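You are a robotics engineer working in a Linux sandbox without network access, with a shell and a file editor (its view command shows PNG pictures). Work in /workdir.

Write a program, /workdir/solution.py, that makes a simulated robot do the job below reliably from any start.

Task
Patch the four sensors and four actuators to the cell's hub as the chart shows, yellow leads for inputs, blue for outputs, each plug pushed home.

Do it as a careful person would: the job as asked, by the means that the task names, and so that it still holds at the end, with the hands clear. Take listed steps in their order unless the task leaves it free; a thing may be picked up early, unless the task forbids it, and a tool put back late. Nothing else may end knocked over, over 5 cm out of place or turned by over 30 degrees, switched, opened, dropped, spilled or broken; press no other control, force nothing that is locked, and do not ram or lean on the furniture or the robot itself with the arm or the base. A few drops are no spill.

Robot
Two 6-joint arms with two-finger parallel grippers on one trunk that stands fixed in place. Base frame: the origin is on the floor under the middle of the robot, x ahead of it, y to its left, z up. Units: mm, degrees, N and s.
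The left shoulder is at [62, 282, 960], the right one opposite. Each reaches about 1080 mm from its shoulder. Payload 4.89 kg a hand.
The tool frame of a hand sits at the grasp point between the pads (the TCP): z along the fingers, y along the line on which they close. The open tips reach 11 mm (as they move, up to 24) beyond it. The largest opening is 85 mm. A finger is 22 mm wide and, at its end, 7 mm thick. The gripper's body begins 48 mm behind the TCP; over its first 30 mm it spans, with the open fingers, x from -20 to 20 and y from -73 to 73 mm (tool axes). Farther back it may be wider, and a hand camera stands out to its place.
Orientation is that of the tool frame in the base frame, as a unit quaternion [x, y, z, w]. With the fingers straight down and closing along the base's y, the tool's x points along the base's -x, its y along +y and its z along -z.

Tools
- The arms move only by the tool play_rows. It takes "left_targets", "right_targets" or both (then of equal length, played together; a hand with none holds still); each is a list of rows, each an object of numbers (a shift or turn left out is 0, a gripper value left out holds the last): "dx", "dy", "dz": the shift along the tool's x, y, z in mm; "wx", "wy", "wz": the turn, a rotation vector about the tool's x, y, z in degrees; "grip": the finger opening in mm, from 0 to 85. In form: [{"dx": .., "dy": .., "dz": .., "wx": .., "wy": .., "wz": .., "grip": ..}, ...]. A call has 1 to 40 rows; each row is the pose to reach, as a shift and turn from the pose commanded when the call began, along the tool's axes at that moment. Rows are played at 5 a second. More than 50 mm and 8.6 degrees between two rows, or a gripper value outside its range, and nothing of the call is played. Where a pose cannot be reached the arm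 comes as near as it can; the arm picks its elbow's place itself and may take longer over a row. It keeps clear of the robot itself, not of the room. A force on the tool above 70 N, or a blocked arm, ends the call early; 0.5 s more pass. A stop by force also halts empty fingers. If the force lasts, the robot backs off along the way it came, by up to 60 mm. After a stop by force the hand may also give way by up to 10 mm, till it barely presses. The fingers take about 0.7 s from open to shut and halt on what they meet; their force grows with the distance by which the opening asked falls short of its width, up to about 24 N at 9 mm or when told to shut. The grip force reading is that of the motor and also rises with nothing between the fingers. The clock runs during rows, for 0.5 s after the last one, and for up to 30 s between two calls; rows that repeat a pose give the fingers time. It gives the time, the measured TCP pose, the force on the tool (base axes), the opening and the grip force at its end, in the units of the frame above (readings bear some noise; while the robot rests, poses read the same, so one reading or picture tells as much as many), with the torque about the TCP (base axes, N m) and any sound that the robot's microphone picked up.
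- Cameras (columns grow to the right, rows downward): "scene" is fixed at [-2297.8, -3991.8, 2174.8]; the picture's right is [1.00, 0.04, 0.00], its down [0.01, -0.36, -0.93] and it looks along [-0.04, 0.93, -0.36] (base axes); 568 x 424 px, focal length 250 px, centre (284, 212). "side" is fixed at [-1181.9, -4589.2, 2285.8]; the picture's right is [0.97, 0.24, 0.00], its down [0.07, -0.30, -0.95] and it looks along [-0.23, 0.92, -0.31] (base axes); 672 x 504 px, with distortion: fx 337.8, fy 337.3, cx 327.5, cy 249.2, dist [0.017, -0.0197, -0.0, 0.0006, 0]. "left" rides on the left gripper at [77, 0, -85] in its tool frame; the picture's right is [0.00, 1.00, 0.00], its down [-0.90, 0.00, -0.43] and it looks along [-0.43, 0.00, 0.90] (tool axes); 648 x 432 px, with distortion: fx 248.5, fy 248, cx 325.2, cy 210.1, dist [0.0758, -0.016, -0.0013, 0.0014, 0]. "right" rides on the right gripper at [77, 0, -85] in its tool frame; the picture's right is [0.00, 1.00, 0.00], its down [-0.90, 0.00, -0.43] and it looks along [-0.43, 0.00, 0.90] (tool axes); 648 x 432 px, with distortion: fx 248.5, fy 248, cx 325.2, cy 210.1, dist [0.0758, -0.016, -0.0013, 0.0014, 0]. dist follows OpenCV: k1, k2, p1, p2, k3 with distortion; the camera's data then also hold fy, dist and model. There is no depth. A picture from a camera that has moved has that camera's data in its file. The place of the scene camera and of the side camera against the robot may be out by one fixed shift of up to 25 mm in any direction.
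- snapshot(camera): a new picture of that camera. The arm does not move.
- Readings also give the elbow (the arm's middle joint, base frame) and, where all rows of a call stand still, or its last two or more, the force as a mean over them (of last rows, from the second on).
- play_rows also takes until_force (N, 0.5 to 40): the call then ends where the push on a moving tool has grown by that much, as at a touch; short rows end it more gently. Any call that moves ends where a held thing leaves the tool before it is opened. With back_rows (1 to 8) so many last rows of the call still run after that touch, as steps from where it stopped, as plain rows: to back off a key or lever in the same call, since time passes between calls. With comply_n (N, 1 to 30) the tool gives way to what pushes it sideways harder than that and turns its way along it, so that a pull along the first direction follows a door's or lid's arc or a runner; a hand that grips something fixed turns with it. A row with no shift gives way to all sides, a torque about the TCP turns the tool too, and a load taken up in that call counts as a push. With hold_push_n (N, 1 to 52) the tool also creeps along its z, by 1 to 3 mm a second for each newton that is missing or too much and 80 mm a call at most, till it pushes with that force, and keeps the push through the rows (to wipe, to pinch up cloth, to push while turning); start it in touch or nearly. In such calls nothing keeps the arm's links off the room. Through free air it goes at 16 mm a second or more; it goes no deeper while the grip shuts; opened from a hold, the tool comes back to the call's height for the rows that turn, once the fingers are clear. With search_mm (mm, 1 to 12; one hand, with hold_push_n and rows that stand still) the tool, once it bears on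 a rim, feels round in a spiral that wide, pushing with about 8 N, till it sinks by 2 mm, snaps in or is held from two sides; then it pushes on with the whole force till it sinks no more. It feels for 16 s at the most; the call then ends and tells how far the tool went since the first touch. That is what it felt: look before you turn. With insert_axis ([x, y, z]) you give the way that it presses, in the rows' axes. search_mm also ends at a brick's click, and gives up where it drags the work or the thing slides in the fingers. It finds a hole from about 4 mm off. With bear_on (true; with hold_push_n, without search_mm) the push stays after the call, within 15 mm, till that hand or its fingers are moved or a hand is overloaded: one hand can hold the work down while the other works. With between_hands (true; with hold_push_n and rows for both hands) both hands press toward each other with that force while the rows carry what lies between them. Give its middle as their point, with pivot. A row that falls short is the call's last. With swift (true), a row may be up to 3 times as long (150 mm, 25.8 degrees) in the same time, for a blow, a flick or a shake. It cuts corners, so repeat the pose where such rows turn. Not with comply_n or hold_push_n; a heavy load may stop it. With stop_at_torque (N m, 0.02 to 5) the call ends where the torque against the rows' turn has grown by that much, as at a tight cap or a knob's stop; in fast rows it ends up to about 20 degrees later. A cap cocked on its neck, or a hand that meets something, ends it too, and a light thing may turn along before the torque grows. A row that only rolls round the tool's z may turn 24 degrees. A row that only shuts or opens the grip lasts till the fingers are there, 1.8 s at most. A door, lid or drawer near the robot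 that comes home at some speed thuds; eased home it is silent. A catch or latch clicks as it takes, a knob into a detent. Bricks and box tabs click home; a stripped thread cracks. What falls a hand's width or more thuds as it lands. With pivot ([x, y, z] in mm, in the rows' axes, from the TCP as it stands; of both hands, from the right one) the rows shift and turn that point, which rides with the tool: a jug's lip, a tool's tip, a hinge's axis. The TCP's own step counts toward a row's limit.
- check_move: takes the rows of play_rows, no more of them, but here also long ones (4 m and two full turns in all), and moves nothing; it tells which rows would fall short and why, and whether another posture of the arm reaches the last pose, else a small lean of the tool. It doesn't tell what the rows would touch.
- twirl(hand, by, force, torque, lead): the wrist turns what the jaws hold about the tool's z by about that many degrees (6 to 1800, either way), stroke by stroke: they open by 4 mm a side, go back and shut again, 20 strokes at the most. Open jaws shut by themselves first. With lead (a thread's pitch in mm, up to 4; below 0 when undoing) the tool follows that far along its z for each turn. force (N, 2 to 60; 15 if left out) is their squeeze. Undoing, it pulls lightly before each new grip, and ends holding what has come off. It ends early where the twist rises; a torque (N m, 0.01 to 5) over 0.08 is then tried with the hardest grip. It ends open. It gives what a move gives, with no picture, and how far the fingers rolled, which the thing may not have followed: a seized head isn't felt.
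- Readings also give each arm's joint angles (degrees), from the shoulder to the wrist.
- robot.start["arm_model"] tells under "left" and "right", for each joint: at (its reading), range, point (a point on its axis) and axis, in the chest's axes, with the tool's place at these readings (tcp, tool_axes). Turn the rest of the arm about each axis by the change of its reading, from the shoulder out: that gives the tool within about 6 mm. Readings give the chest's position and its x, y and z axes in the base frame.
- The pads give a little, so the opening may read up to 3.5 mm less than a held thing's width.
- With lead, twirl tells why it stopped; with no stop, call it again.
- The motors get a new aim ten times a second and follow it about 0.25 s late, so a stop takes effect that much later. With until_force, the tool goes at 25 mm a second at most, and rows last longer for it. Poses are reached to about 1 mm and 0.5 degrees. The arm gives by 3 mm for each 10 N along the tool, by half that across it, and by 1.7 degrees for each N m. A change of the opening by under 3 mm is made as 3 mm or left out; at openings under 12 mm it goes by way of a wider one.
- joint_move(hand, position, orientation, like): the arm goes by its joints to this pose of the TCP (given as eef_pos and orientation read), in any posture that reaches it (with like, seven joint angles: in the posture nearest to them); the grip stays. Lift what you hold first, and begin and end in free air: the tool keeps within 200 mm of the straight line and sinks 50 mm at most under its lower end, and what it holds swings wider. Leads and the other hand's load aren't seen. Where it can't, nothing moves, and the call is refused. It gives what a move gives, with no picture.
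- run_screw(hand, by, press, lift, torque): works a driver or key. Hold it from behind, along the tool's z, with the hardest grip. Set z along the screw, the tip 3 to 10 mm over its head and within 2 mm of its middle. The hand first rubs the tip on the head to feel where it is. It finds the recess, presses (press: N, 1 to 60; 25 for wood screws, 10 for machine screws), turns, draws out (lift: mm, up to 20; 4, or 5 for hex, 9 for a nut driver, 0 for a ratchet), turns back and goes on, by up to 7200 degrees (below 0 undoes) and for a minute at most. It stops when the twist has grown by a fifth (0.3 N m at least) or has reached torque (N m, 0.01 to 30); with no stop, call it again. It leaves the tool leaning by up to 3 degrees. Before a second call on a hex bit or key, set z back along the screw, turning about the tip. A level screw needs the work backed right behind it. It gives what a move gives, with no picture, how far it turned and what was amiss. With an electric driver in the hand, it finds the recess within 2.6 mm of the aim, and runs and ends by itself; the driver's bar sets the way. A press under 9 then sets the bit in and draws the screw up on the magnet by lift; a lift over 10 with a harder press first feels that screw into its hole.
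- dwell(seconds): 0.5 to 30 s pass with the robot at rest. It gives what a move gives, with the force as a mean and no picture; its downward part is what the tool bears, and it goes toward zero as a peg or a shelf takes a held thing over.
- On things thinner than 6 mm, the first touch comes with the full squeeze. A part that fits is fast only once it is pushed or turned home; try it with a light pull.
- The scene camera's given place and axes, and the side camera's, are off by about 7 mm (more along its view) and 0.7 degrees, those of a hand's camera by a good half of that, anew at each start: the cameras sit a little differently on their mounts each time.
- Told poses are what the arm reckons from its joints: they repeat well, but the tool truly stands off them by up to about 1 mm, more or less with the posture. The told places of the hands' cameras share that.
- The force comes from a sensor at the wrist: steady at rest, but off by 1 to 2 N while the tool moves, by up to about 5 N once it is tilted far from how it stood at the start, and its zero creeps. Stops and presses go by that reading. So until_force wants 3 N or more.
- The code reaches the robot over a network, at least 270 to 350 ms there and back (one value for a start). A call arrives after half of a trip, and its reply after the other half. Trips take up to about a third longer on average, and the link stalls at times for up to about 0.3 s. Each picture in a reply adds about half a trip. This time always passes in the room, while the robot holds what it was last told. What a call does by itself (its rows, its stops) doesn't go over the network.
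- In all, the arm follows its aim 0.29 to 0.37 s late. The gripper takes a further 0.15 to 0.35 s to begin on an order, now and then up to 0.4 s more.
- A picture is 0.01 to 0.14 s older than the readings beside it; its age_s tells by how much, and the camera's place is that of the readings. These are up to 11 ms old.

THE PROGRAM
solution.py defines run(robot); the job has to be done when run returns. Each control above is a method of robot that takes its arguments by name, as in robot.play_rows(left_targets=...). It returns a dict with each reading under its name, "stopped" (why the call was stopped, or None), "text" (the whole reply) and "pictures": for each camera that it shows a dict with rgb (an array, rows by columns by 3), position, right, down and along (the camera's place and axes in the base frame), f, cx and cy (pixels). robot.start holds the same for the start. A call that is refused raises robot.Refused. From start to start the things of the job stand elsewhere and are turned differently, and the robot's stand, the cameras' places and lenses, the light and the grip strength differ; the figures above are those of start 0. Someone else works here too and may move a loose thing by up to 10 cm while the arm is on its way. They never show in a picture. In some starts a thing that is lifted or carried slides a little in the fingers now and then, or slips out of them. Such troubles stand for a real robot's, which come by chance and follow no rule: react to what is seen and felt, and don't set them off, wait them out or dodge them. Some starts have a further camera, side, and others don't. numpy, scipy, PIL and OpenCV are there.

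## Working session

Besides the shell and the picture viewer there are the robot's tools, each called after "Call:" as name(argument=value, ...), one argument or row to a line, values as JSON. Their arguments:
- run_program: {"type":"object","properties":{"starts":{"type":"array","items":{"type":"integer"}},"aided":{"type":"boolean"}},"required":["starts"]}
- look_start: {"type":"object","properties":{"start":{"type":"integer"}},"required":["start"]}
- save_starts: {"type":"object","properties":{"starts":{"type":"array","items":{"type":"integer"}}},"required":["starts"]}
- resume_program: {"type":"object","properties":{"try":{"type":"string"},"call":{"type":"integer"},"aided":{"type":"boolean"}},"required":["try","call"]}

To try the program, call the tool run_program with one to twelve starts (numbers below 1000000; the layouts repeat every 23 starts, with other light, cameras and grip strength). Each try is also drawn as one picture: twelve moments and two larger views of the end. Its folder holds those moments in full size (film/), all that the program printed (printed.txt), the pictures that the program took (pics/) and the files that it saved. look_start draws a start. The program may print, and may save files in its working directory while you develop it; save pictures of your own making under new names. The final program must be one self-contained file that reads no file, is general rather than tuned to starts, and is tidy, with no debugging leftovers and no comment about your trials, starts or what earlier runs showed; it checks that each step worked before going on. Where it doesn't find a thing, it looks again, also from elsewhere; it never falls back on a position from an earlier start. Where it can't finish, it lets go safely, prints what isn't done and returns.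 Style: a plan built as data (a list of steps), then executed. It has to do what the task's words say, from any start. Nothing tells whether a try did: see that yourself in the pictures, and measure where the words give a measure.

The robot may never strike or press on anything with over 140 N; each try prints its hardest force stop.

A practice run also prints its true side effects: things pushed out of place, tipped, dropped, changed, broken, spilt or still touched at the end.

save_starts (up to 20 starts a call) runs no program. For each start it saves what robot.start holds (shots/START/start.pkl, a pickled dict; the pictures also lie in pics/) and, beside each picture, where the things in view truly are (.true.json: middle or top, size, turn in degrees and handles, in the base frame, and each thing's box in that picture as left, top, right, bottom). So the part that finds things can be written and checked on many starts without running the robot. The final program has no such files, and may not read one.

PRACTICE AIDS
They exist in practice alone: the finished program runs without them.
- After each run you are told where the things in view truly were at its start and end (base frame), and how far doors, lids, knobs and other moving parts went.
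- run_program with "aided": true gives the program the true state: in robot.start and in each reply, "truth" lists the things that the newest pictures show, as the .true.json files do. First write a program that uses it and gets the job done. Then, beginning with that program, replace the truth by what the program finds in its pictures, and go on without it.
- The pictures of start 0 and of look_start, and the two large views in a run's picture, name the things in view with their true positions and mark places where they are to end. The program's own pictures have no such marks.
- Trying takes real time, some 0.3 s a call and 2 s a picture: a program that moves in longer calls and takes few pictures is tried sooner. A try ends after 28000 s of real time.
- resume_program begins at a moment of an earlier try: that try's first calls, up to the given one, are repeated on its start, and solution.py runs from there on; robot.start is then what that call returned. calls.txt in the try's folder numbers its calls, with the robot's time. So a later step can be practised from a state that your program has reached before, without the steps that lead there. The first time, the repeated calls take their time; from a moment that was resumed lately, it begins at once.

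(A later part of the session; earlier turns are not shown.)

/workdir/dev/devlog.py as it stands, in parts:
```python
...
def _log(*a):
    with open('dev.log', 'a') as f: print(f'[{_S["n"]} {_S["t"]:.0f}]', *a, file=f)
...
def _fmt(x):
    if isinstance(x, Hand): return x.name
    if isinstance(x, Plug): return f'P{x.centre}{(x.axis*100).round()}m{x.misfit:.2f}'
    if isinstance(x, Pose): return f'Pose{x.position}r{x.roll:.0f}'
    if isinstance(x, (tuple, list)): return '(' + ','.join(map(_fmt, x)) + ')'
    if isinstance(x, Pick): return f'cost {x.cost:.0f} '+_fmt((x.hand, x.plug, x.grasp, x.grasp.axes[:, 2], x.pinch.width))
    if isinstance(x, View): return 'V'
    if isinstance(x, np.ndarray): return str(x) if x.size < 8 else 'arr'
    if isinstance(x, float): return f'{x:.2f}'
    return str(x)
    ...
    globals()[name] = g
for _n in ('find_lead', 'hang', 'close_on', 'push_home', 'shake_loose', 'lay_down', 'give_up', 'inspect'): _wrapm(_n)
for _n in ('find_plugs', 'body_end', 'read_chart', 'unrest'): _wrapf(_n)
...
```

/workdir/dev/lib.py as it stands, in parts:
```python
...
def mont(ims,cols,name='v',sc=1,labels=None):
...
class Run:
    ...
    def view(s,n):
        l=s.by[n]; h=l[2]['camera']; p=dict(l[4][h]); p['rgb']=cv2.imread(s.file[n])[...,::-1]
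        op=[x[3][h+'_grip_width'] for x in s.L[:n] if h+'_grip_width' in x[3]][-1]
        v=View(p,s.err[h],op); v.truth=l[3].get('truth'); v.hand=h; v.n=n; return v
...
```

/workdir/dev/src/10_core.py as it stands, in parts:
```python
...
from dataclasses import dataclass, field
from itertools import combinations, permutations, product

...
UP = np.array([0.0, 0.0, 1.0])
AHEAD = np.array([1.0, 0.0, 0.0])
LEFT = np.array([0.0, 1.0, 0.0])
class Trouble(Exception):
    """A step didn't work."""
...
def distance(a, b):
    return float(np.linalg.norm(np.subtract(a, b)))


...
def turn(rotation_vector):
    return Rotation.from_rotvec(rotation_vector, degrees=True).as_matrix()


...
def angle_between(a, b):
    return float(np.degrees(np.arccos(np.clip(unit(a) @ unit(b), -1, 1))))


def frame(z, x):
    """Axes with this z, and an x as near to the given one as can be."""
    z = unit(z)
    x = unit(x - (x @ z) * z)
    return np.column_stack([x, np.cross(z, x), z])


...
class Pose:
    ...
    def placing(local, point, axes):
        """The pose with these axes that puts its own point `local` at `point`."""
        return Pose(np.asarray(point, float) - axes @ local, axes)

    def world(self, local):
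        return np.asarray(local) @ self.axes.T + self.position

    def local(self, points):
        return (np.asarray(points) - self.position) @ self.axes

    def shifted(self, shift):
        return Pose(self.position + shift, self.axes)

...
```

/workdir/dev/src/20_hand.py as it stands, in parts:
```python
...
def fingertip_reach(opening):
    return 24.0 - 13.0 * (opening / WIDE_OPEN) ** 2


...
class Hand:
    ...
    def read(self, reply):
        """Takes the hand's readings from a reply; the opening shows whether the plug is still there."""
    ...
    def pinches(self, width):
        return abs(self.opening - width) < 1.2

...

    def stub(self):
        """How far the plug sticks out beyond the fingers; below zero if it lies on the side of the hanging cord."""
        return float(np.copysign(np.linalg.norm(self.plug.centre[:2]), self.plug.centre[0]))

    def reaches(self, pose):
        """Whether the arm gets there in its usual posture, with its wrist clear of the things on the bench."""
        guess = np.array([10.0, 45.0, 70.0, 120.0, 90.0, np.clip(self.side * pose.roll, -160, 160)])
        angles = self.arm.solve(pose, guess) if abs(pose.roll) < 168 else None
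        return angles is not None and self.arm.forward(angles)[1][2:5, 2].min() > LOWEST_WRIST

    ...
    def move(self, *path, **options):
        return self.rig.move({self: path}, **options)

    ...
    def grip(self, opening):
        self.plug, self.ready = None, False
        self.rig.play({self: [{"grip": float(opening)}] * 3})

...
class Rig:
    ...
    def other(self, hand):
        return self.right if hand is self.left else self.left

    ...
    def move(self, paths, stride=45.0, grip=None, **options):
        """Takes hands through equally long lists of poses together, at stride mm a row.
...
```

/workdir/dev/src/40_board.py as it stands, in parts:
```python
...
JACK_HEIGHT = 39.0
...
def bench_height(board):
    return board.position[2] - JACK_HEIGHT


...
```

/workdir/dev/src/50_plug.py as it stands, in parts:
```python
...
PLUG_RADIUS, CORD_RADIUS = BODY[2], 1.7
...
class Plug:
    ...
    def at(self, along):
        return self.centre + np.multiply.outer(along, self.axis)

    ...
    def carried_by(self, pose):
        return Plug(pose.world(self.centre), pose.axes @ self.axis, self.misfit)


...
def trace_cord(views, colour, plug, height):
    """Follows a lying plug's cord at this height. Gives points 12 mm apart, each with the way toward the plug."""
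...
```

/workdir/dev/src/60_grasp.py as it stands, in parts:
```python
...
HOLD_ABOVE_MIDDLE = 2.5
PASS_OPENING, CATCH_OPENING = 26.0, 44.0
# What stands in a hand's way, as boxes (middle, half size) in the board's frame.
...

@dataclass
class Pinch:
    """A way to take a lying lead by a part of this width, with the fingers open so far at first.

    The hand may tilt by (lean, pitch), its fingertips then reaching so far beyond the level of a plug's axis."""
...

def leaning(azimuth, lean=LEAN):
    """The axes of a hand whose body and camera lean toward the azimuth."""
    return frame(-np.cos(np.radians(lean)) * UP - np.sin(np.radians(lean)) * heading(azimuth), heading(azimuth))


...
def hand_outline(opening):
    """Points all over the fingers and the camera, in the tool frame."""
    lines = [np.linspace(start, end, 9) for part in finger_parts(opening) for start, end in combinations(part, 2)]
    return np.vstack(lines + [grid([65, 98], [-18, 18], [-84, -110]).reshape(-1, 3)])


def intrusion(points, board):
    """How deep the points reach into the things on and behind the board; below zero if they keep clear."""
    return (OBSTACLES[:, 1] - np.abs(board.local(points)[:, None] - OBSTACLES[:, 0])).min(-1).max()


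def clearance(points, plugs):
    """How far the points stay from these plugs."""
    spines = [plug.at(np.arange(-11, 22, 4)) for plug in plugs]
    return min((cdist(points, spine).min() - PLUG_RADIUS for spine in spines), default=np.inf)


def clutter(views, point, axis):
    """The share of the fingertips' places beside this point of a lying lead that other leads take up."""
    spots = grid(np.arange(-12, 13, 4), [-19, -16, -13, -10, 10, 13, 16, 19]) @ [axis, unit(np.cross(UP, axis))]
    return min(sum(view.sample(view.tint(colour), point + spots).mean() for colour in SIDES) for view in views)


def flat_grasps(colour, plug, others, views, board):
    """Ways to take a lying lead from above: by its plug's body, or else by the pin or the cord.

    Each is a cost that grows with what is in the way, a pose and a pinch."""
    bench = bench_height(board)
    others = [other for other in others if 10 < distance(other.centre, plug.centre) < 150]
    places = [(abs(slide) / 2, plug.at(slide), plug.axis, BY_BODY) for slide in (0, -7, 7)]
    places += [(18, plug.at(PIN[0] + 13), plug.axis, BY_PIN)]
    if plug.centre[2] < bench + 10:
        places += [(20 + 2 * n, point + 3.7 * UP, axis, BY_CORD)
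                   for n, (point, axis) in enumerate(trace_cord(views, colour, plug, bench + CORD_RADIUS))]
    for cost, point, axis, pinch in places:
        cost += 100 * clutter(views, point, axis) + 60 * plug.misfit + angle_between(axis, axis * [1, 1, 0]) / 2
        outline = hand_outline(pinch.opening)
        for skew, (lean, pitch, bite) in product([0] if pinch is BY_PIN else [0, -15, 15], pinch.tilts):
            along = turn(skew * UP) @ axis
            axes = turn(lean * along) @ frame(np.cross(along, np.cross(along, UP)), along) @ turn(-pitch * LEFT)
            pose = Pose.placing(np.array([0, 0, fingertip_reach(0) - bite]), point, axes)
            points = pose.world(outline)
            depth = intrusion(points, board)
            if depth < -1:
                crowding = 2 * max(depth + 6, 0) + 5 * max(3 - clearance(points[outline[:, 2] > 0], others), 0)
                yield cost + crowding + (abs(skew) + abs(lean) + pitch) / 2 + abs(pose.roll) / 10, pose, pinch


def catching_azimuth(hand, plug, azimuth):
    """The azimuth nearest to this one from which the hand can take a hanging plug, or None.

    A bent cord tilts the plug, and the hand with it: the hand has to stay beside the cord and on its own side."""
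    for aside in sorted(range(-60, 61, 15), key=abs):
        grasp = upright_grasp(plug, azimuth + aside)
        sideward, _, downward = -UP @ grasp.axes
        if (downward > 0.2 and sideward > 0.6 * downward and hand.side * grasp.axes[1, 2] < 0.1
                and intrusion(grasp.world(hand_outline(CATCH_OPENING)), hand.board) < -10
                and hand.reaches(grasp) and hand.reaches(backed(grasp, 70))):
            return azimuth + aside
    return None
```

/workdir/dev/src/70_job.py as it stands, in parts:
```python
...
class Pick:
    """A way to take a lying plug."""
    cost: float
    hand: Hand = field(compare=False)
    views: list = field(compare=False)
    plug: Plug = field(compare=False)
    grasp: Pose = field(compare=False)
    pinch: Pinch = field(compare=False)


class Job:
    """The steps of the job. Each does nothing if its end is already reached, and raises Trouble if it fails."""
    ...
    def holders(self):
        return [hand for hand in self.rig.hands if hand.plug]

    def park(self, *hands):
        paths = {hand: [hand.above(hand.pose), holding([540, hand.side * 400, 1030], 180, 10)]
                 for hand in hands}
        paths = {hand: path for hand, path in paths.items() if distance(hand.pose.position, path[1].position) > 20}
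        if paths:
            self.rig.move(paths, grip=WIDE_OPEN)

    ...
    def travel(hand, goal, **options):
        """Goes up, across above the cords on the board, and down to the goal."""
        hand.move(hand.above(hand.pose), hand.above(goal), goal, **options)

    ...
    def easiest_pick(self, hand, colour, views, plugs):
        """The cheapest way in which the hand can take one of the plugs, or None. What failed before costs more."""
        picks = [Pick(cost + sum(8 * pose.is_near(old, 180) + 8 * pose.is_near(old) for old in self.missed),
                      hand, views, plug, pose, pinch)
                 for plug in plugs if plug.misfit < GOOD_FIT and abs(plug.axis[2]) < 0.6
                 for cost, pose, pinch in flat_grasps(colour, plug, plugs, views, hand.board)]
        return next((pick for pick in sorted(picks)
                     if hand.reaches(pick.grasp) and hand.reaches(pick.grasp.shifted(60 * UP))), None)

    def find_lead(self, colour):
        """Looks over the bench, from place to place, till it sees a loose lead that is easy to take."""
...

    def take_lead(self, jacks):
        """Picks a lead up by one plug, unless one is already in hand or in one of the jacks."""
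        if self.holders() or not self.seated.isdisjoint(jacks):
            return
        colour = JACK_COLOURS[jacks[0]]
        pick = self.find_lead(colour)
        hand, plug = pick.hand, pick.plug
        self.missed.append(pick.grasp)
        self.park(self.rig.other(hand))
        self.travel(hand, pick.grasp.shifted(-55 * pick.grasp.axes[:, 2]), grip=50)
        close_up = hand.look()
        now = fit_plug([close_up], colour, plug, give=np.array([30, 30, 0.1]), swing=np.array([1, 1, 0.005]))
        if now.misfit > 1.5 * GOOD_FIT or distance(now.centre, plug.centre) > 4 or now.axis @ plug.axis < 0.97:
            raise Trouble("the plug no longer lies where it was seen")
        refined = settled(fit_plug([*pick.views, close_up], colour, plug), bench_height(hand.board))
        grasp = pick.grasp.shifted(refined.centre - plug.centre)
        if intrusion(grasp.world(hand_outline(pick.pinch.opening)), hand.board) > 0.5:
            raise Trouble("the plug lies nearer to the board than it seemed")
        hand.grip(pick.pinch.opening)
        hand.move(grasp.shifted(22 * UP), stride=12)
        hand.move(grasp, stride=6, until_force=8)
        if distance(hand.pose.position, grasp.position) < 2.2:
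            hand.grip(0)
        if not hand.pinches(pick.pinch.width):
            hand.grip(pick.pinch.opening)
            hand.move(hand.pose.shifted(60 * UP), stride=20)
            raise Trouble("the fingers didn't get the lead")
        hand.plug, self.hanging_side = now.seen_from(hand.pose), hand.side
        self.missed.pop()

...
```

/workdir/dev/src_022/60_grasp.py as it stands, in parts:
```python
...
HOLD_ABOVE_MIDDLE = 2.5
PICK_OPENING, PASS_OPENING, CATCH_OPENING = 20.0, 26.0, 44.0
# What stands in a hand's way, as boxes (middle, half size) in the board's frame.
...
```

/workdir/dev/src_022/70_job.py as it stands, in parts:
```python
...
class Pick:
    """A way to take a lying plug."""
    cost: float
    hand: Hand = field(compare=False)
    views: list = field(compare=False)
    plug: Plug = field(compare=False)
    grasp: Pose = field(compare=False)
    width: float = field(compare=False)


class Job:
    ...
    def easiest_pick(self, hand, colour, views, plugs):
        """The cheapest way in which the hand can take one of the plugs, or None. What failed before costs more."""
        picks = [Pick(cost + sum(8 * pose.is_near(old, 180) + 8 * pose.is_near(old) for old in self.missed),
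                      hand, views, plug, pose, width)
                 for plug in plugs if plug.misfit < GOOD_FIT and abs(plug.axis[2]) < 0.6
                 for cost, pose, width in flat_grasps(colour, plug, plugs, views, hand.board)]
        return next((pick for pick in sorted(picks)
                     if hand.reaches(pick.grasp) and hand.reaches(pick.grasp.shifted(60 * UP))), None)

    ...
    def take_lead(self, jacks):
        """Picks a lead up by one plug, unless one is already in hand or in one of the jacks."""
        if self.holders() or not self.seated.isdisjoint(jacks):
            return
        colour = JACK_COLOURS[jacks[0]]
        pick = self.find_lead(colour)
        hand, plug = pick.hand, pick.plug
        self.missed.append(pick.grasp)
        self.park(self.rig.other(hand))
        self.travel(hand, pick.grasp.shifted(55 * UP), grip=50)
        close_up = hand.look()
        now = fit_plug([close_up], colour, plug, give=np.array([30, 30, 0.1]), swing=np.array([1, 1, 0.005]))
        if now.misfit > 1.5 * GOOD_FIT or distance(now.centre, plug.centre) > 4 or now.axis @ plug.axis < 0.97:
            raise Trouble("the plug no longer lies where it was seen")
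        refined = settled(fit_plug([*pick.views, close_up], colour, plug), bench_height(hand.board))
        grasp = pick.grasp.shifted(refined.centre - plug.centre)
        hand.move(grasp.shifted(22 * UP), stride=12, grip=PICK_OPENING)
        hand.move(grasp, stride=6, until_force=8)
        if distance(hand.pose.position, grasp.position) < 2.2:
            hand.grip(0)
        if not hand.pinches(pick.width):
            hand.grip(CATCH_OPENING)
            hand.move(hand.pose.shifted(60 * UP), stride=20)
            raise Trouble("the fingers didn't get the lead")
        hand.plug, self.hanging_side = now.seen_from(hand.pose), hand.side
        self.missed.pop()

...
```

```bash
cd /workdir/dev; grep -E "TASK|-> find_lead|TROUBLE|lay_down" ../runs/023_start126/dev.log | cut -c1-230 | head -40; cat > /tmp/v1.py <<'E'
from lib import *
R=Run('023_start126')
ns=sorted(R.file)
print(ns[:40]); print([n for n in ns if 250<n<380])
E
cp /tmp/v1.py v1.py; python3 v1.py
```

```text
[13 18] == TASK find the board with the left hand True 
[24 41] == TASK find the board with the right hand True 
[29 53] == TASK read the chart True 
[33 59]   -> find_lead cost 7 (left,P[673.6 363.4 746.1][-100.    8.   -0.]m0.10,Pose[673.6 363.4 765.1]r-5,[ 0.  0. -1.],13.00)
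[84 167] == TASK patch DOOR SWITCH to IN 1 True 
[88 172]   -> find_lead cost 5 (right,P[ 635.2 -236.3  745.2][-100.   -1.   -0.]m0.09,Pose[ 635.2 -236.3  764.2]r1,[ 0.  0. -1.],13.00)
[139 279] == TASK patch BUZZER to OUT 1 True 
[143 284]   -> find_lead cost 6 (left,P[692.8 476.5 746.1][-99.  10.   0.]m0.10,Pose[692.8 476.5 765.1]r-6,[ 0.  0. -1.],13.00)
[194 393] == TASK patch LIGHT BARRIER to IN 2 True 
[198 398]   -> find_lead cost 6 (right,P[ 657.3 -170.9  745.2][-100.    4.   -0.]m0.09,Pose[ 657.3 -170.9  764.2]r-2,[ 0.  0. -1.],13.00)
[249 504] == TASK patch BELT MOTOR to OUT 2 True 
[253 509]   -> find_lead cost 8 (left,P[730.1 308.7 746.1][-97.  23.   0.]m0.11,Pose[730.1 308.7 765.1]r-13,[ 0.  0. -1.],13.00)
[304 618] == TASK patch PRESSURE to IN 3 True 
[308 623]   -> find_lead cost 6 (right,P[ 684.2 -314.1  745.2][-100.    4.    0.]m0.10,Pose[ 684.2 -314.1  764.2]r-2,[ 0.  0. -1.],13.00)
[359 731] == TASK patch BEACON to OUT 3 True 
[408 813] TROUBLE find_lead no loose yellow lead is in sight and in reach
[408 813] == TASK patch PROXIMITY to IN 4 False patch PROXIMITY to IN 4: no loose yellow lead is in sight and in reach
[458 894] TROUBLE find_lead no loose yellow lead is in sight and in reach
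[458 894] == TASK patch PROXIMITY to IN 4 False patch PROXIMITY to IN 4: no loose yellow lead is in sight and in reach
[508 975] TROUBLE find_lead no loose yellow lead is in sight and in reach
[508 975] == TASK patch PROXIMITY to IN 4 False patch PROXIMITY to IN 4: no loose yellow lead is in sight and in reach
[521 999]   -> find_lead cost 26 (left,P[742.9 261.3 751. ][-100.    0.    3.]m0.10,Pose[730.9 261.4 772.2]r-0,[ 0.2 -0.  -1. ],13.00)
[523 1003] == TASK patch PROXIMITY to IN 4 False patch PROXIMITY to IN 4: the plug no longer lies where it was seen
[572 1084] TROUBLE find_lead no loose yellow lead is in sight and in reach
[572 1084] == TASK patch PROXIMITY to IN 4 False patch PROXIMITY to IN 4: no loose yellow lead is in sight and in reach
[585 1107]   -> find_lead cost 43 (left,P[742.7 260.6 750.1][-100.    1.    3.]m0.10,Pose[730.8 260.8 771.4]r-1,[ 0.2 -0.  -1. ],13.00)
[591 1120] == TASK patch PROXIMITY to IN 4 False patch PROXIMITY to IN 4: the fingers didn't get the lead
[640 1200] TROUBLE find_lead no loose yellow lead is in sight and in reach
[640 1200] == TASK patch PROXIMITY to IN 4 False patch PROXIMITY to IN 4: no loose yellow lead is in sight and in reach
[690 1285] TROUBLE find_lead no loose yellow lead is in sight and in reach
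[690 1285] == TASK patch PROXIMITY to IN 4 False patch PROXIMITY to IN 4: no loose yellow lead is in sight and in reach
[740 1366] TROUBLE find_lead no loose yellow lead is in sight and in reach
[740 1366] == TASK patch PROXIMITY to IN 4 False patch PROXIMITY to IN 4: no loose yellow lead is in sight and in reach
[790 1447] TROUBLE find_lead no loose yellow lead is in sight and in reach
[790 1447] == TASK patch PROXIMITY to IN 4 False patch PROXIMITY to IN 4: no loose yellow lead is in sight and in reach
[840 1531] TROUBLE find_lead no loose yellow lead is in sight and in reach
[840 1531] == TASK patch PROXIMITY to IN 4 False patch PROXIMITY to IN 4: no loose yellow lead is in sight and in reach
[890 1608] TROUBLE find_lead no loose yellow lead is in sight and in reach
[890 1608] == TASK patch PROXIMITY to IN 4 False patch PROXIMITY to IN 4: no loose yellow lead is in sight and in reach
[891 1612] == TASK patch PROXIMITY to IN 4 True 
[3, 5, 7, 9, 11, 13, 16, 18, 20, 22, 24, 27, 29, 31, 33, 35, 42, 44, 46, 47, 50, 55, 57, 59, 60, 63, 65, 66, 68, 77, 86, 88, 90, 97, 99, 101, 102, 105, 110, 112]
[251, 253, 255, 262, 264, 266, 267, 270, 275, 277, 279, 280, 283, 285, 286, 288, 297, 306, 308, 310, 317, 319, 321, 322, 325, 330, 332, 334, 335, 338, 340, 341, 343, 352, 361, 363, 365, 367, 369, 371, 373, 375, 377, 379]
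```

```bash
cd /workdir/dev; cat > v1.py <<'E'
from lib import *
R=Run('023_start126')
mont([R.view(n).rgb for n in (31,141,251,361)],2,labels=[31,141,251,361])
print(R.boards['left'].position)
E
python3 v1.py
```

```text
[824.96  59.37 778.6 ]
```

View /workdir/view/v.png

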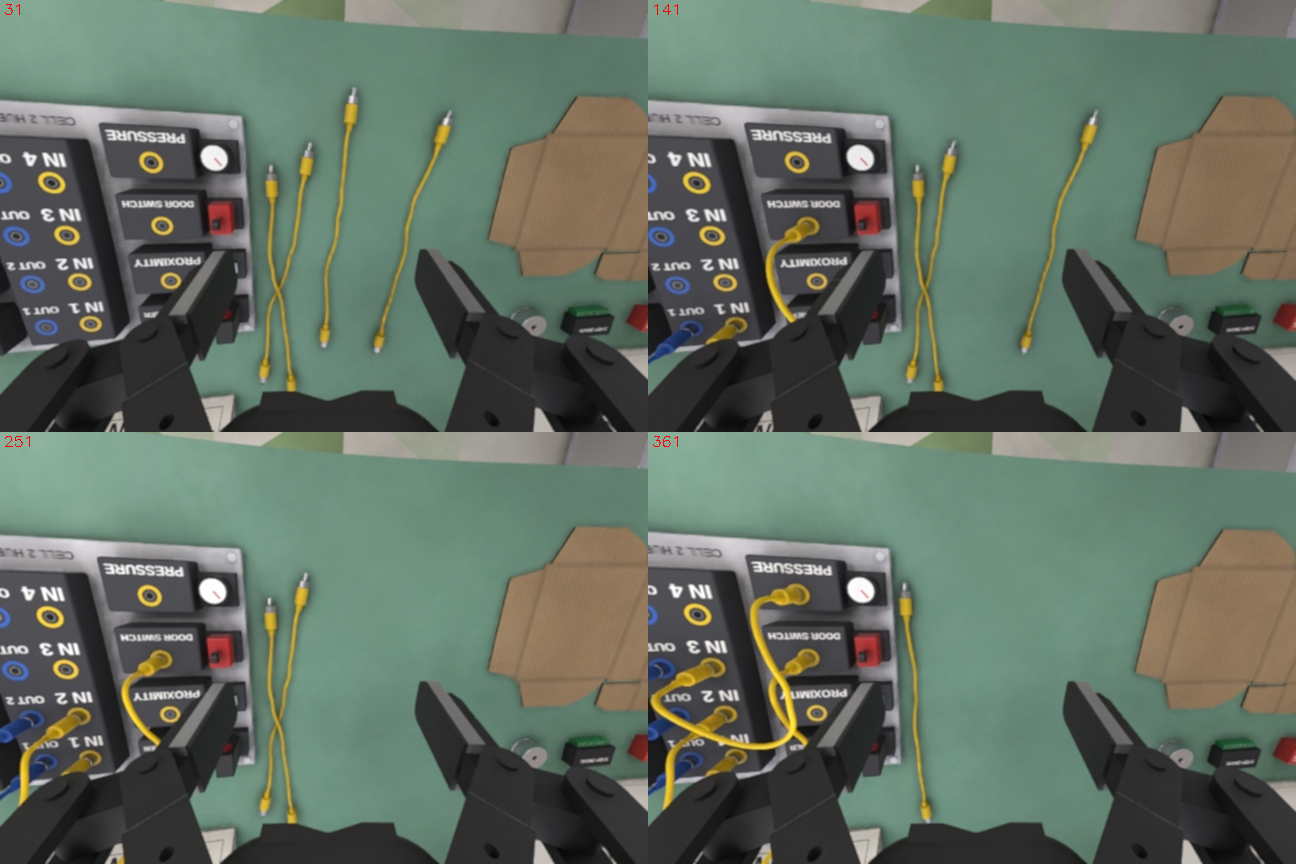

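```bash
cd /workdir/dev; cat > b15.py <<'E'
import re,glob,sys,numpy as np,collections
c=collections.Counter()
for pre in sys.argv[1:]:
  for f in sorted(glob.glob(f'../runs/{pre}_*/dev.log')):
    L=open(f).read().split('\n')
    for i,l in enumerate(L):
        if '-> find_lead' not in l: continue
        m=re.search(r'cost (\d+) \((\w+),P\[(.*?)\]\[(.*?)\]m([\d.]+),Pose\[(.*?)\]r(-?\d+),\[(.*?)\],(\S+)\)',l)
        if not m: continue
        P=np.array(m[3].split(),float);A=np.array(m[4].split(),float);G=np.array(m[6].split(),float);r=int(m[7]);Z=np.array(m[8].split(),float)
        roll=np.degrees(np.arctan2(-A[1],-A[0])); sk=(r-roll+180)%360-180
        nxt=next((x for x in L[i+1:] if '== TASK' in x or 'hang' in x),'')
        ok='hang' in nxt and 'TASK' not in nxt
        kind=('skew' if abs(sk)>9 else '')+('pitch' if abs(Z[0])>.15 else '')+('lean' if abs(Z[1])>.15 else '')+' w'+m[9]+(' far' if A[0]>0 else '')
        c[kind,ok]+=1
        if kind!=' w13.00' or not ok: print(f[8:-8],m[1],kind,ok,P,A,nxt[-50:] if not ok else '')
print(c)
E
python3 b15.py 018 022 023 | cut -c1-200
```

```text
018_start103 25 lean w13.00 True [733.8 267.3 746.6] [-100.  -10.    0.] 
018_start105 19  w13.00 far True [782.9 238.7 747. ] [  3. -99. -13.] 
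018_start108 24 lean w13.00 True [ 726.7 -153.8  747.1] [-99.   7.   9.] 
018_start110 19 lean w13.00 True [975.2 183.6 745.4] [-97. -24.  -5.] 
018_start111 11 pitch w13.00 False [ 681.5 -303.5  745.9] [-99.   3.  16.] ER VALVE to OUT 4: the fingers didn't get the lead
018_start111 24 pitchlean w13.00 True [ 681.7 -303.5  746.2] [-99.   2.  15.] 
018_start111 26  w3.40 False [ 681.8 -303.4  747.3] [-99.   2.  15.] ER VALVE to OUT 4: the fingers didn't get the lead
018_start111 29 pitch w13.00 True [ 681.6 -303.5  747.2] [-99.   2.  15.] 
022_start117 11 lean w13.00 True [ 745.1 -214.2  747.8] [-99. -11.   0.] 
022_start120 12 lean w13.00 True [704.9 120.1 746. ] [-100.   -5.    0.] 
023_start126 26 pitch w13.00 False [742.9 261.3 751. ] [-100.    0.    3.] to IN 4: the plug no longer lies where it was seen
023_start126 43 pitch w13.00 True [742.7 260.6 750.1] [-100.    1.    3.] 
023_start131 40 skewpitch w13.00 True [ 726.5 -154.6  745.2] [-100.    6.    0.] 
Counter({(' w13.00', True): 279, ('lean w13.00', True): 5, ('pitch w13.00', False): 2, ('pitch w13.00', True): 2, (' w13.00 far', True): 1, ('pitchlean w13.00', True): 1, (' w3.40', False): 1, ('skewp
```

```bash
cd /workdir/dev; cp -r src src_027; python3 - <<'E'
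import re
p='src/60_grasp.py'; s=open(p).read()
a=s.index('\n\n@dataclass\nclass Pinch'); b=s.index('\n\ndef leaning')
s=s[:a]+'''# A hand that takes a lying plug may tilt by (lean, pitch); its fingertips then reach so far below the plug's axis.
TILTS = [(0, 0, 5.0), (-10, 0, 3.3), (10, 0, 3.3), (0, 15, 2.4), (0, 30, 0.0)]
'''+s[b:]
s=s.replace('PASS_OPENING, CATCH_OPENING = 26.0, 44.0','PICK_OPENING, PASS_OPENING, CATCH_OPENING = 20.0, 26.0, 44.0')
a=s.index('def flat_grasps'); b=s.index('def catching_azimuth')
s=s[:a]+'''def flat_grasps(colour, plug, others, views, board):
    """Ways to take a lying lead from above, by its plug's body or else by the cord.

    Each is a cost that grows with what is in the way, a pose and the width between the fingers."""
    bench, outline = bench_height(board), hand_outline(PICK_OPENING)
    others = [other for other in others if 10 < distance(other.centre, plug.centre) < 150]
    places = [(abs(slide) / 2, plug.at(slide), plug.axis, PLUG_RADIUS, TILTS) for slide in (0, -7, 7)]
    if plug.centre[2] < bench + 10:
        places += [(20 + 2 * n, point + 3.7 * UP, axis, CORD_RADIUS, TILTS[:1])
                   for n, (point, axis) in enumerate(trace_cord(views, colour, plug, bench + CORD_RADIUS))]
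    for cost, point, axis, radius, tilts in places:
        cost += 100 * clutter(views, point, axis) + 60 * plug.misfit + angle_between(axis, axis * [1, 1, 0]) / 2
        for lean, pitch, bite in tilts:
            axes = turn(lean * axis) @ frame(np.cross(axis, np.cross(axis, UP)), axis) @ turn(-pitch * LEFT)
            pose = Pose.placing(np.array([0, 0, fingertip_reach(0) - bite]), point, axes)
            points = pose.world(outline)
            depth = intrusion(points, board)
            if depth < -1:
                crowding = 2 * max(depth + 6, 0) + 5 * max(3 - clearance(points[outline[:, 2] > 0], others), 0)
                yield cost + crowding + (abs(lean) + pitch) / 2 + abs(pose.roll) / 10, pose, 2 * radius


def cord_touches(plug, board):
    """Ways, given like grasps, to set shut fingers on the cord of a lead that lies close along the board."""
    ahead, aside, height = board.local(plug.at(-42))
    if ahead > -130 and 180 < abs(aside) < 225 and height < 20 - JACK_HEIGHT and plug.axis[0] < -0.85:
        tip = board.world([ahead, np.sign(aside) * max(abs(aside), 195), -JACK_HEIGHT])
        axes = leaning(np.sign(aside) * 90, 7)
        yield 32 + 60 * plug.misfit, Pose.placing(np.array([0, 0, fingertip_reach(0)]), tip, axes), 0.0


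'''+s[b:]
open(p,'w').write(s)

p='src/20_hand.py'; s=open(p).read()
print(s[s.index('    def stub'):s.index('    def reaches')])
print(open('src_022/20_hand.py').read().split('def stub')[1][:300])
E
grep -n "stub" src/*.py src_022/*.py
```

```text
    def stub(self):
        """How far the plug sticks out beyond the fingers; below zero if it lies on the side of the hanging cord."""
        return float(np.copysign(np.linalg.norm(self.plug.centre[:2]), self.plug.centre[0]))


(self):
        """How much of the lead's length sticks out beyond the fingers."""
        return float(np.linalg.norm(self.plug.centre[:2]))

    def reaches(self, pose):
        """Whether the arm gets there in its usual posture, with its wrist clear of the things on the bench."""
        guess = 
src/20_hand.py:102:    def stub(self):
src/70_job.py:201:        inward, upward = (66, 280 - holder.stub()) if holder.holds_flat() else (40, 220)
src/70_job.py:228:        span = 1 - giver.stub() / 270 if giver.holds_flat() else 0.87
src_022/20_hand.py:98:    def stub(self):
src_022/70_job.py:198:        inward, upward = (66, 280 - holder.stub()) if holder.holds_flat() else (40, 220)
src_022/70_job.py:225:        span = 1 - giver.stub() / 270 if giver.holds_flat() else 0.87
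```

```bash
cd /workdir/dev; python3 - <<'E'
p='src/20_hand.py'; s=open(p).read()
a=s.index('    def stub'); b=s.index('    def reaches')
s=s[:a]+'''    def stub(self):
        """How much of the lead's length sticks out beyond the fingers."""
        return float(np.linalg.norm(self.plug.centre[:2]))

'''+s[b:]
open(p,'w').write(s)
p='src/70_job.py'; s=open(p).read()
def rep(a,b):
    global s
    assert s.count(a)==1,a
    s=s.replace(a,b)
rep('"""A way to take a lying plug."""','"""A way to take a lying lead by a part of this width; with no width, a way to draw it clear of the board."""')
rep('    pinch: Pinch = field(compare=False)','    width: float = field(compare=False)')
rep('hand, views, plug, pose, pinch)','hand, views, plug, pose, width)')
rep('for cost, pose, pinch in flat_grasps(colour, plug, plugs, views, hand.board)]',
    'for cost, pose, width in chain(flat_grasps(colour, plug, plugs, views, hand.board),\n'
    '                                                cord_touches(plug, hand.board))]')
rep('''    def take_lead(self, jacks):''','''    def draw_clear(self, pick):
        """Presses lightly on a lead's cord and draws it along the bench, till its plug lies before the board."""
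        hand, touch = pick.hand, pick.grasp
        self.missed.append(touch)
        self.park(self.rig.other(hand))
        self.travel(hand, touch.shifted(30 * UP), grip=0)
        hand.move(touch, stride=6, until_force=3)
        if distance(hand.pose.position, touch.position) < 10:
            length = hand.board.local(pick.plug.centre)[0] + 190
            hand.move(hand.pose.shifted(length * (0.1 * hand.side * LEFT - AHEAD)), stride=4, hold_push_n=4)
        hand.move(hand.pose.shifted(60 * UP), stride=20)

    def take_lead(self, jacks):''')
rep('''        pick = self.find_lead(colour)
        hand, plug''','''        pick = self.find_lead(colour)
        if not pick.width:
            self.draw_clear(pick)
            pick = self.find_lead(colour)
        if not pick.width:
            raise Trouble("the lead still lies too close to the board")
        hand, plug''')
rep('''hand_outline(pick.pinch.opening)''','hand_outline(PICK_OPENING)')
rep('''        hand.grip(pick.pinch.opening)
        hand.move(grasp.shifted(22 * UP), stride=12)''','''        hand.grip(PICK_OPENING)
        hand.move(grasp.shifted(22 * UP), stride=12)''')
rep('''        if not hand.pinches(pick.pinch.width):
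            hand.grip(pick.pinch.opening)''','''        if not hand.pinches(pick.width):
            hand.grip(PICK_OPENING)''')
open(p,'w').write(s)
p='src/10_core.py'; s=open(p).read()
rep('from itertools import combinations','from itertools import chain, combinations')
open(p,'w').write(s)
p='devlog.py'; s=open(p).read()
rep('x.pinch.width','x.width')
rep("('find_lead', 'hang',","('find_lead', 'draw_clear', 'hang',")
open(p,'w').write(s)
E
cat > x2.py <<'E'
_ep = Job.easiest_pick
_X = {'force': None, 'done': set(), 'rng': None}
def _easy(self, hand, colour, views, plugs):
    if _X['force'] is not None:
        own = [p for p in plugs if distance(p.centre[1:], _X['force'][1:]) < 30 and p.centre[0] < 900]
        return _ep(self, hand, colour, views, own)
    return _ep(self, hand, colour, views, plugs)
Job.easiest_pick = _easy
_tl = Job.take_lead
def _take(self, jacks):
    if jacks not in _X['done']:
        _X['done'].add(jacks)
        _X['rng'] = rng = _X['rng'] or np.random.default_rng(int(self.rig.robot.start['left_eef_pos'][0] * 10))
        _tl(self, jacks)
        hand = self.holders()[0]
        plug = hand.plug.carried_by(hand.pose)
        loc = np.array([rng.uniform(-110, -20), hand.side * rng.uniform(196, 204), -32.5])
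        goal = hand.board.world(loc)
        spin = turn(-hand.side * 28 * AHEAD) @ turn((180 - np.degrees(np.arctan2(plug.axis[1], plug.axis[0])) % 360) * UP)
        pose = Pose.placing(hand.plug.centre, goal + 4 * UP, spin @ hand.pose.axes)
        _log('PLACE', loc)
        hand.move(hand.pose.shifted(12 * UP), pose.shifted(8 * UP + hand.side * 45 * LEFT), stride=12)
        hand.move(pose, stride=5, until_force=8)
        hand.grip(18); hand.move(hand.pose.shifted(-60 * hand.pose.axes[:, 2]), stride=12)
        _X['force'] = goal
    try: _tl(self, jacks)
    finally: _X['force'] = None
Job.take_lead = _take
E
cat > b14.py <<'E'
from lib import *
R=Run('023_start126'); board=R.boards['left']; vs=[R.view(361),R.view(363)]
for x in (-170,-150,-110,-83,-40,20):
    row=[]
    for y in (189,192,195,198,202,206,212,220,230):
        p=Plug(board.world([x,y,-32.5]),-AHEAD,0.1)
        g=sorted(chain(flat_grasps('blue',p,[],[R.view(371)],board),cord_touches(p,board)),key=lambda g:g[0])
        row.append('   -   ' if not g else f'{g[0][0]:3.0f}{"B" if g[0][2] else "D"}{np.degrees(np.arcsin(g[0][1].axes[1,2])):3.0f} {intrusion(g[0][1].world(hand_outline(20 if g[0][2] else 0)),board):3.0f}')
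    print(x,*row,sep=' | ')
E
python3 b14.py; ./mk.sh devlog.py x2.py
```

```text
-170 |   6B  0 -13 |   6B  0 -13 |   6B  0 -13 |   6B  0 -13 |   6B  0 -13 |   6B  0 -13 |   6B  0 -13 |   6B  0 -16 |   6B  0 -26
-150 |  28B  0  -4 |  28B  0  -4 |  28B  0  -4 |  28B  0  -4 |  18B-10  -3 |  13B-10  -5 |   6B  0  -8 |   6B  0 -14 |   6B  0 -14
-110 |  38D -7  -2 |  38D -7  -2 |  38D -7  -2 |  38D -7  -5 |  18B-10  -3 |  13B-10  -5 |  11B-10  -9 |   6B  0  -7 |   6B  0 -13
-83 |  38D -7  -2 |  38D -7  -2 |  38D -7  -2 |  38D -7  -5 |  38D -7  -9 |  38D -7 -13 |  38D -7 -19 |  33B-10  -6 |  11B-10 -14
-40 |  38D -7  -2 |  38D -7  -2 |  38D -7  -2 |  38D -7  -5 |  38D -7  -9 |  38D -7 -13 |  38D -7 -19 |  24B-10  -6 |  11B-10 -14
20 |  38D -7  -2 |  38D -7  -2 |  38D -7  -2 |  38D -7  -5 |  38D -7  -9 |  38D -7 -13 |  38D -7 -19 |  30B-10  -6 |  22B-10 -14
1592 ../solution.py
```

Call:
run_program(
  starts=[126,117,130,122],
)

```text
start 126: the program ran to its end; ended at 2707 s after 1502 calls; force stops 0; side effects: none; picture: runs/028_start126/film.png
truly, at the start (base frame, mm): yellow lead middle [910.0, 279.0, 746.0]; yellow plug middle [754.0, 273.0, 746.0], turned -90.0 degrees; yellow plug middle [1066.0, 295.0, 746.0], turned -87.0 degrees; yellow lead middle [880.0, 284.0, 743.0]; yellow plug middle [727.0, 315.0, 746.0], turned -99.0 degrees; yellow plug middle [1034.0, 256.0, 746.0], turned -97.0 degrees; yellow lead middle [824.0, 353.0, 743.0]; yellow plug middle [668.0, 364.0, 746.0], turned -94.0 degrees; yellow plug middle [981.0, 343.0, 746.0], turned -94.0 degrees; yellow lead middle [842.0, 451.0, 743.0]; yellow plug middle [688.0, 478.0, 746.0], turned -99.0 degrees; yellow plug middle [997.0, 426.0, 746.0], turned -99.0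 degrees; blue lead middle [809.0, -174.0, 743.0]; blue plug middle [652.0, -171.0, 746.0], turned -91.0 degrees; blue plug middle [965.0, -179.0, 746.0], turned -92.0 degrees; blue lead middle [878.0, -233.0, 743.0]
truly, at the end (base frame, mm): yellow lead middle [886.0, 265.0, 743.0]; yellow plug middle [1040.0, 294.0, 747.0], turned -73.0 degrees; yellow lead middle [918.0, 126.0, 862.0]; yellow plug middle [924.0, 164.0, 791.0], turned -175.0 degrees; yellow lead middle [922.0, 290.0, 746.0]; yellow plug middle [1071.0, 339.0, 747.0], turned 111.0 degrees; blue lead middle [920.0, -23.0, 845.0]; blue plug middle [858.0, -44.0, 791.0], turned -14.0 degrees; blue lead middle [904.0, -222.0, 743.0]; blue plug middle [1052.0, -275.0, 747.0], turned -111.0 degrees; blue lead middle [892.0, -249.0, 744.0]; blue plug middle [1017.0, -342.0, 747.0], turned -131.0 degrees; patch chart middle [1168.0, 0.0, 873.0], turned -90.0 degrees; brown spares box lid flap middle [770.0, 595.0, 741.0], turned to 0.0 degrees (shut 90.0, open 0.0)
truly, parts that move: brown spares box lid flap turns from 90 (shut) to 0 (open) degrees: 0 at the start, 0 to 0 on the way, 0 at the end; brown spares box lid turns from 90 (shut) to 0 (open) degrees: 0 at the start, 0 to 0 on the way, 0 at the end; brown spares box right lid wing turns from 90 (shut) to 0 (open) degrees: 0 at the start, 0 to 0 on the way, 0 at the end; brown spares box left lid wing turns from 90 (shut) to 0 (open) degrees: 0 at the start, 0 to 0 on the way, 0 at the end; brown spares box back wall turns from 90 (shut) to 0 (open) degrees: -0 at the start, -0 to -0 on the way, -0 at the end
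tion.py", line 1553, in take_steps
    if _S['tr'] > 20 or _S['t'] > 2600: raise RuntimeError('too long')
                                        ^^^^^^^^^^^^^^^^^^^^^^^^^^^^^^
RuntimeError: too long

seated 8 t 2706.3 troubles 13

start 117: the program ran to its end; ended at 1523 s after 725 calls; force stops 0; side effects: none; picture: runs/028_start117/film.png
truly, at the start (base frame, mm): yellow lead middle [825.0, 235.0, 743.0]; yellow plug middle [668.0, 236.0, 746.0], turned -90.0 degrees; yellow plug middle [982.0, 236.0, 746.0], turned -90.0 degrees; yellow lead middle [791.0, 275.0, 743.0]; yellow plug middle [634.0, 274.0, 746.0], turned -89.0 degrees; yellow plug middle [947.0, 278.0, 746.0], turned -89.0 degrees; yellow lead middle [835.0, 313.0, 743.0]; yellow plug middle [678.0, 317.0, 746.0], turned -91.0 degrees; yellow plug middle [992.0, 311.0, 746.0], turned -91.0 degrees; yellow lead middle [812.0, 399.0, 743.0]; yellow plug middle [661.0, 358.0, 746.0], turned -74.0 degrees; yellow plug middle [963.0, 442.0, 746.0], turned -74.0 degrees; blue lead middle [895.0, -198.0, 743.0]; blue plug middle [739.0, -215.0, 746.0], turned -84.0 degrees; blue plug middle [1049.0, -170.0, 746.0], turned -74.0 degrees; blue lead middle [825.0, -227.0, 743.0]
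truly, at the end (base frame, mm): yellow lead middle [882.0, 86.0, 816.0]; yellow plug middle [794.0, 114.0, 791.0], turned 142.0 degrees; yellow plug middle [906.0, 30.0, 791.0], turned 167.0 degrees; yellow lead middle [917.0, 65.0, 861.0]; yellow plug middle [923.0, 114.0, 791.0], turned -90.0 degrees; yellow plug middle [853.0, 29.0, 791.0], turned 40.0 degrees; yellow lead middle [828.0, 69.0, 861.0]; yellow plug middle [858.0, 114.0, 791.0], turned -146.0 degrees; yellow plug middle [750.0, 30.0, 791.0], turned 111.0 degrees; yellow lead middle [801.0, 87.0, 837.0]; yellow plug middle [729.0, 113.0, 791.0], turned 162.0 degrees; yellow plug middle [802.0, 30.0, 791.0], turned 148.0 degrees; blue lead middle [819.0, -68.0, 811.0]; blue plug middle [728.0, -94.0, 791.0], turned -21.0 degrees; blue plug middle [854.0, -10.0, 791.0], turned 52.0 degrees; blue lead middle [922.0, -60.0, 838.0]
truly, parts that move: brown spares box lid flap turns from 90 (shut) to 0 (open) degrees: 0 at the start, 0 to 0 on the way, 0 at the end; brown spares box right lid wing turns from 90 (shut) to 0 (open) degrees: 0 at the start, 0 to 0 on the way, 0 at the end; brown spares box lid turns from 90 (shut) to 0 (open) degrees: 0 at the start, 0 to 0 on the way, 0 at the end; brown spares box left lid wing turns from 90 (shut) to 0 (open) degrees: 0 at the start, 0 to 0 on the way, 0 at the end; brown spares box back wall turns from 90 (shut) to 0 (open) degrees: -0 at the start, -0 to -0 on the way, -0 at the end; brown spares box right back ear turns from 90 (shut) to 0 (open) degrees: 0 at the start, 0 to 0 on the way, 0 at the end; brown spares box left back ear turns from 90 (shut) to 0 (open) degrees: 0 at the start, 0 to 0 on the way, 0 at the end
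All eight leads are patched.
seated 16 t 1522.6 troubles 1

start 130: the program ran to its end; ended at 1517 s after 752 calls; force stops 0; side effects: none; picture: runs/028_start130/film.png
truly, at the start (base frame, mm): yellow lead middle [828.0, 241.0, 743.0]; yellow plug middle [671.0, 236.0, 746.0], turned -88.0 degrees; yellow plug middle [984.0, 247.0, 746.0], turned -88.0 degrees; yellow lead middle [804.0, 277.0, 743.0]; yellow plug middle [647.0, 274.0, 746.0], turned -89.0 degrees; yellow plug middle [961.0, 281.0, 746.0], turned -89.0 degrees; yellow lead middle [837.0, 313.0, 743.0]; yellow plug middle [680.0, 316.0, 746.0], turned -91.0 degrees; yellow plug middle [994.0, 312.0, 746.0], turned -91.0 degrees; yellow lead middle [850.0, 345.0, 743.0]; yellow plug middle [693.0, 348.0, 746.0], turned -90.0 degrees; yellow plug middle [1007.0, 345.0, 746.0], turned -91.0 degrees; blue lead middle [801.0, -211.0, 743.0]; blue plug middle [645.0, -197.0, 746.0], turned -95.0 degrees; blue plug middle [957.0, -227.0, 746.0], turned -96.0 degrees; blue lead middle [810.0, -259.0, 743.0]
truly, at the end (base frame, mm): yellow lead middle [882.0, 86.0, 814.0]; yellow plug middle [794.0, 113.0, 791.0], turned 164.0 degrees; yellow plug middle [906.0, 30.0, 791.0], turned 151.0 degrees; yellow lead middle [917.0, 75.0, 863.0]; yellow plug middle [924.0, 114.0, 791.0], turned 174.0 degrees; yellow plug middle [854.0, 30.0, 791.0], turned 157.0 degrees; yellow lead middle [828.0, 69.0, 861.0]; yellow plug middle [859.0, 114.0, 791.0], turned -152.0 degrees; yellow plug middle [750.0, 30.0, 791.0], turned 124.0 degrees; yellow lead middle [803.0, 93.0, 828.0]; yellow plug middle [802.0, 30.0, 791.0], turned -158.0 degrees; yellow plug middle [729.0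, 113.0, 791.0], turned 85.0 degrees; blue lead middle [923.0, -61.0, 811.0]; blue plug middle [859.0, -94.0, 791.0], turned -5.0 degrees; blue plug middle [906.0, -10.0, 791.0], turned 32.0 degrees; blue lead middle [820.0, -71.0, 833.0]
truly, parts that move: brown spares box lid flap turns from 90 (shut) to 0 (open) degrees: 0 at the start, 0 to 0 on the way, 0 at the end; brown spares box lid turns from 90 (shut) to 0 (open) degrees: 0 at the start, 0 to 0 on the way, 0 at the end; brown spares box right lid wing turns from 90 (shut) to 0 (open) degrees: 0 at the start, 0 to 0 on the way, 0 at the end; brown spares box left lid wing turns from 90 (shut) to 0 (open) degrees: 0 at the start, 0 to 0 on the way, 0 at the end; brown spares box back wall turns from 90 (shut) to 0 (open) degrees: -0 at the start, -0 to -0 on the way, -0 at the end; brown spares box right back ear turns from 90 (shut) to 0 (open) degrees: 0 at the start, 0 to 0 on the way, 0 at the end; brown spares box left back ear turns from 90 (shut) to 0 (open) degrees: 0 at the start, 0 to 0 on the way, 0 at the end
All eight leads are patched.
seated 16 t 1516.7 troubles 2

start 122: the program ran to its end; ended at 1511 s after 731 calls; force stops 0; side effects: none; picture: runs/028_start122/film.png
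truly, at the start (base frame, mm): yellow lead middle [809.0, 179.0, 743.0]; yellow plug middle [652.0, 180.0, 746.0], turned -90.0 degrees; yellow plug middle [966.0, 179.0, 746.0], turned -90.0 degrees; yellow lead middle [810.0, 228.0, 743.0]; yellow plug middle [653.0, 229.0, 746.0], turned -90.0 degrees; yellow plug middle [967.0, 229.0, 746.0], turned -90.0 degrees; yellow lead middle [793.0, 264.0, 743.0]; yellow plug middle [636.0, 261.0, 746.0], turned -89.0 degrees; yellow plug middle [949.0, 269.0, 746.0], turned -89.0 degrees; yellow lead middle [799.0, 317.0, 743.0]; yellow plug middle [643.0, 306.0, 746.0], turned -85.0 degrees; yellow plug middle [955.0, 331.0, 746.0], turned -85.0 degrees; blue lead middle [894.0, -301.0, 743.0]; blue plug middle [739.0, -275.0, 746.0], turned -100.0 degrees; blue plug middle [1048.0, -329.0, 746.0], turned -100.0 degrees; blue lead middle [785.0, -314.0, 743.0]
truly, at the end (base frame, mm): yellow lead middle [880.0, 36.0, 816.0]; yellow plug middle [793.0, 64.0, 791.0], turned 116.0 degrees; yellow plug middle [906.0, -20.0, 791.0], turned -158.0 degrees; yellow lead middle [830.0, 15.0, 859.0]; yellow plug middle [858.0, 64.0, 791.0], turned -107.0 degrees; yellow plug middle [750.0, -20.0, 791.0], turned 66.0 degrees; yellow lead middle [918.0, 24.0, 862.0]; yellow plug middle [923.0, 64.0, 791.0], turned -161.0 degrees; yellow plug middle [855.0, -21.0, 791.0], turned 135.0 degrees; yellow lead middle [798.0, 41.0, 838.0]; yellow plug middle [729.0, 63.0, 791.0], turned 127.0 degrees; yellow plug middle [802.0, -20.0, 791.0], turned -167.0 degrees; blue lead middle [819.0, -121.0, 811.0]; blue plug middle [729.0, -144.0, 791.0], turned -8.0 degrees; blue plug middle [854.0, -60.0, 791.0], turned 94.0 degrees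; blue lead middle [876.0, -109.0, 861.0]
truly, parts that move: brown spares box lid flap turns from 90 (shut) to 0 (open) degrees: 0 at the start, 0 to 0 on the way, 0 at the end; brown spares box lid turns from 90 (shut) to 0 (open) degrees: 0 at the start, 0 to 0 on the way, 0 at the end; brown spares box left lid wing turns from 90 (shut) to 0 (open) degrees: 0 at the start, 0 to 0 on the way, 0 at the end; brown spares box right lid wing turns from 90 (shut) to 0 (open) degrees: 0 at the start, 0 to 0 on the way, 0 at the end; brown spares box back wall turns from 90 (shut) to 0 (open) degrees: -0 at the start, -0 to -0 on the way, -0 at the end; brown spares box right back ear turns from 90 (shut) to 0 (open) degrees: 0 at the start, 0 to 0 on the way, 0 at the end; brown spares box left back ear turns from 90 (shut) to 0 (open) degrees: 0 at the start, 0 to 0 on the way, 0 at the end
All eight leads are patched.
seated 16 t 1510.5 troubles 2
```

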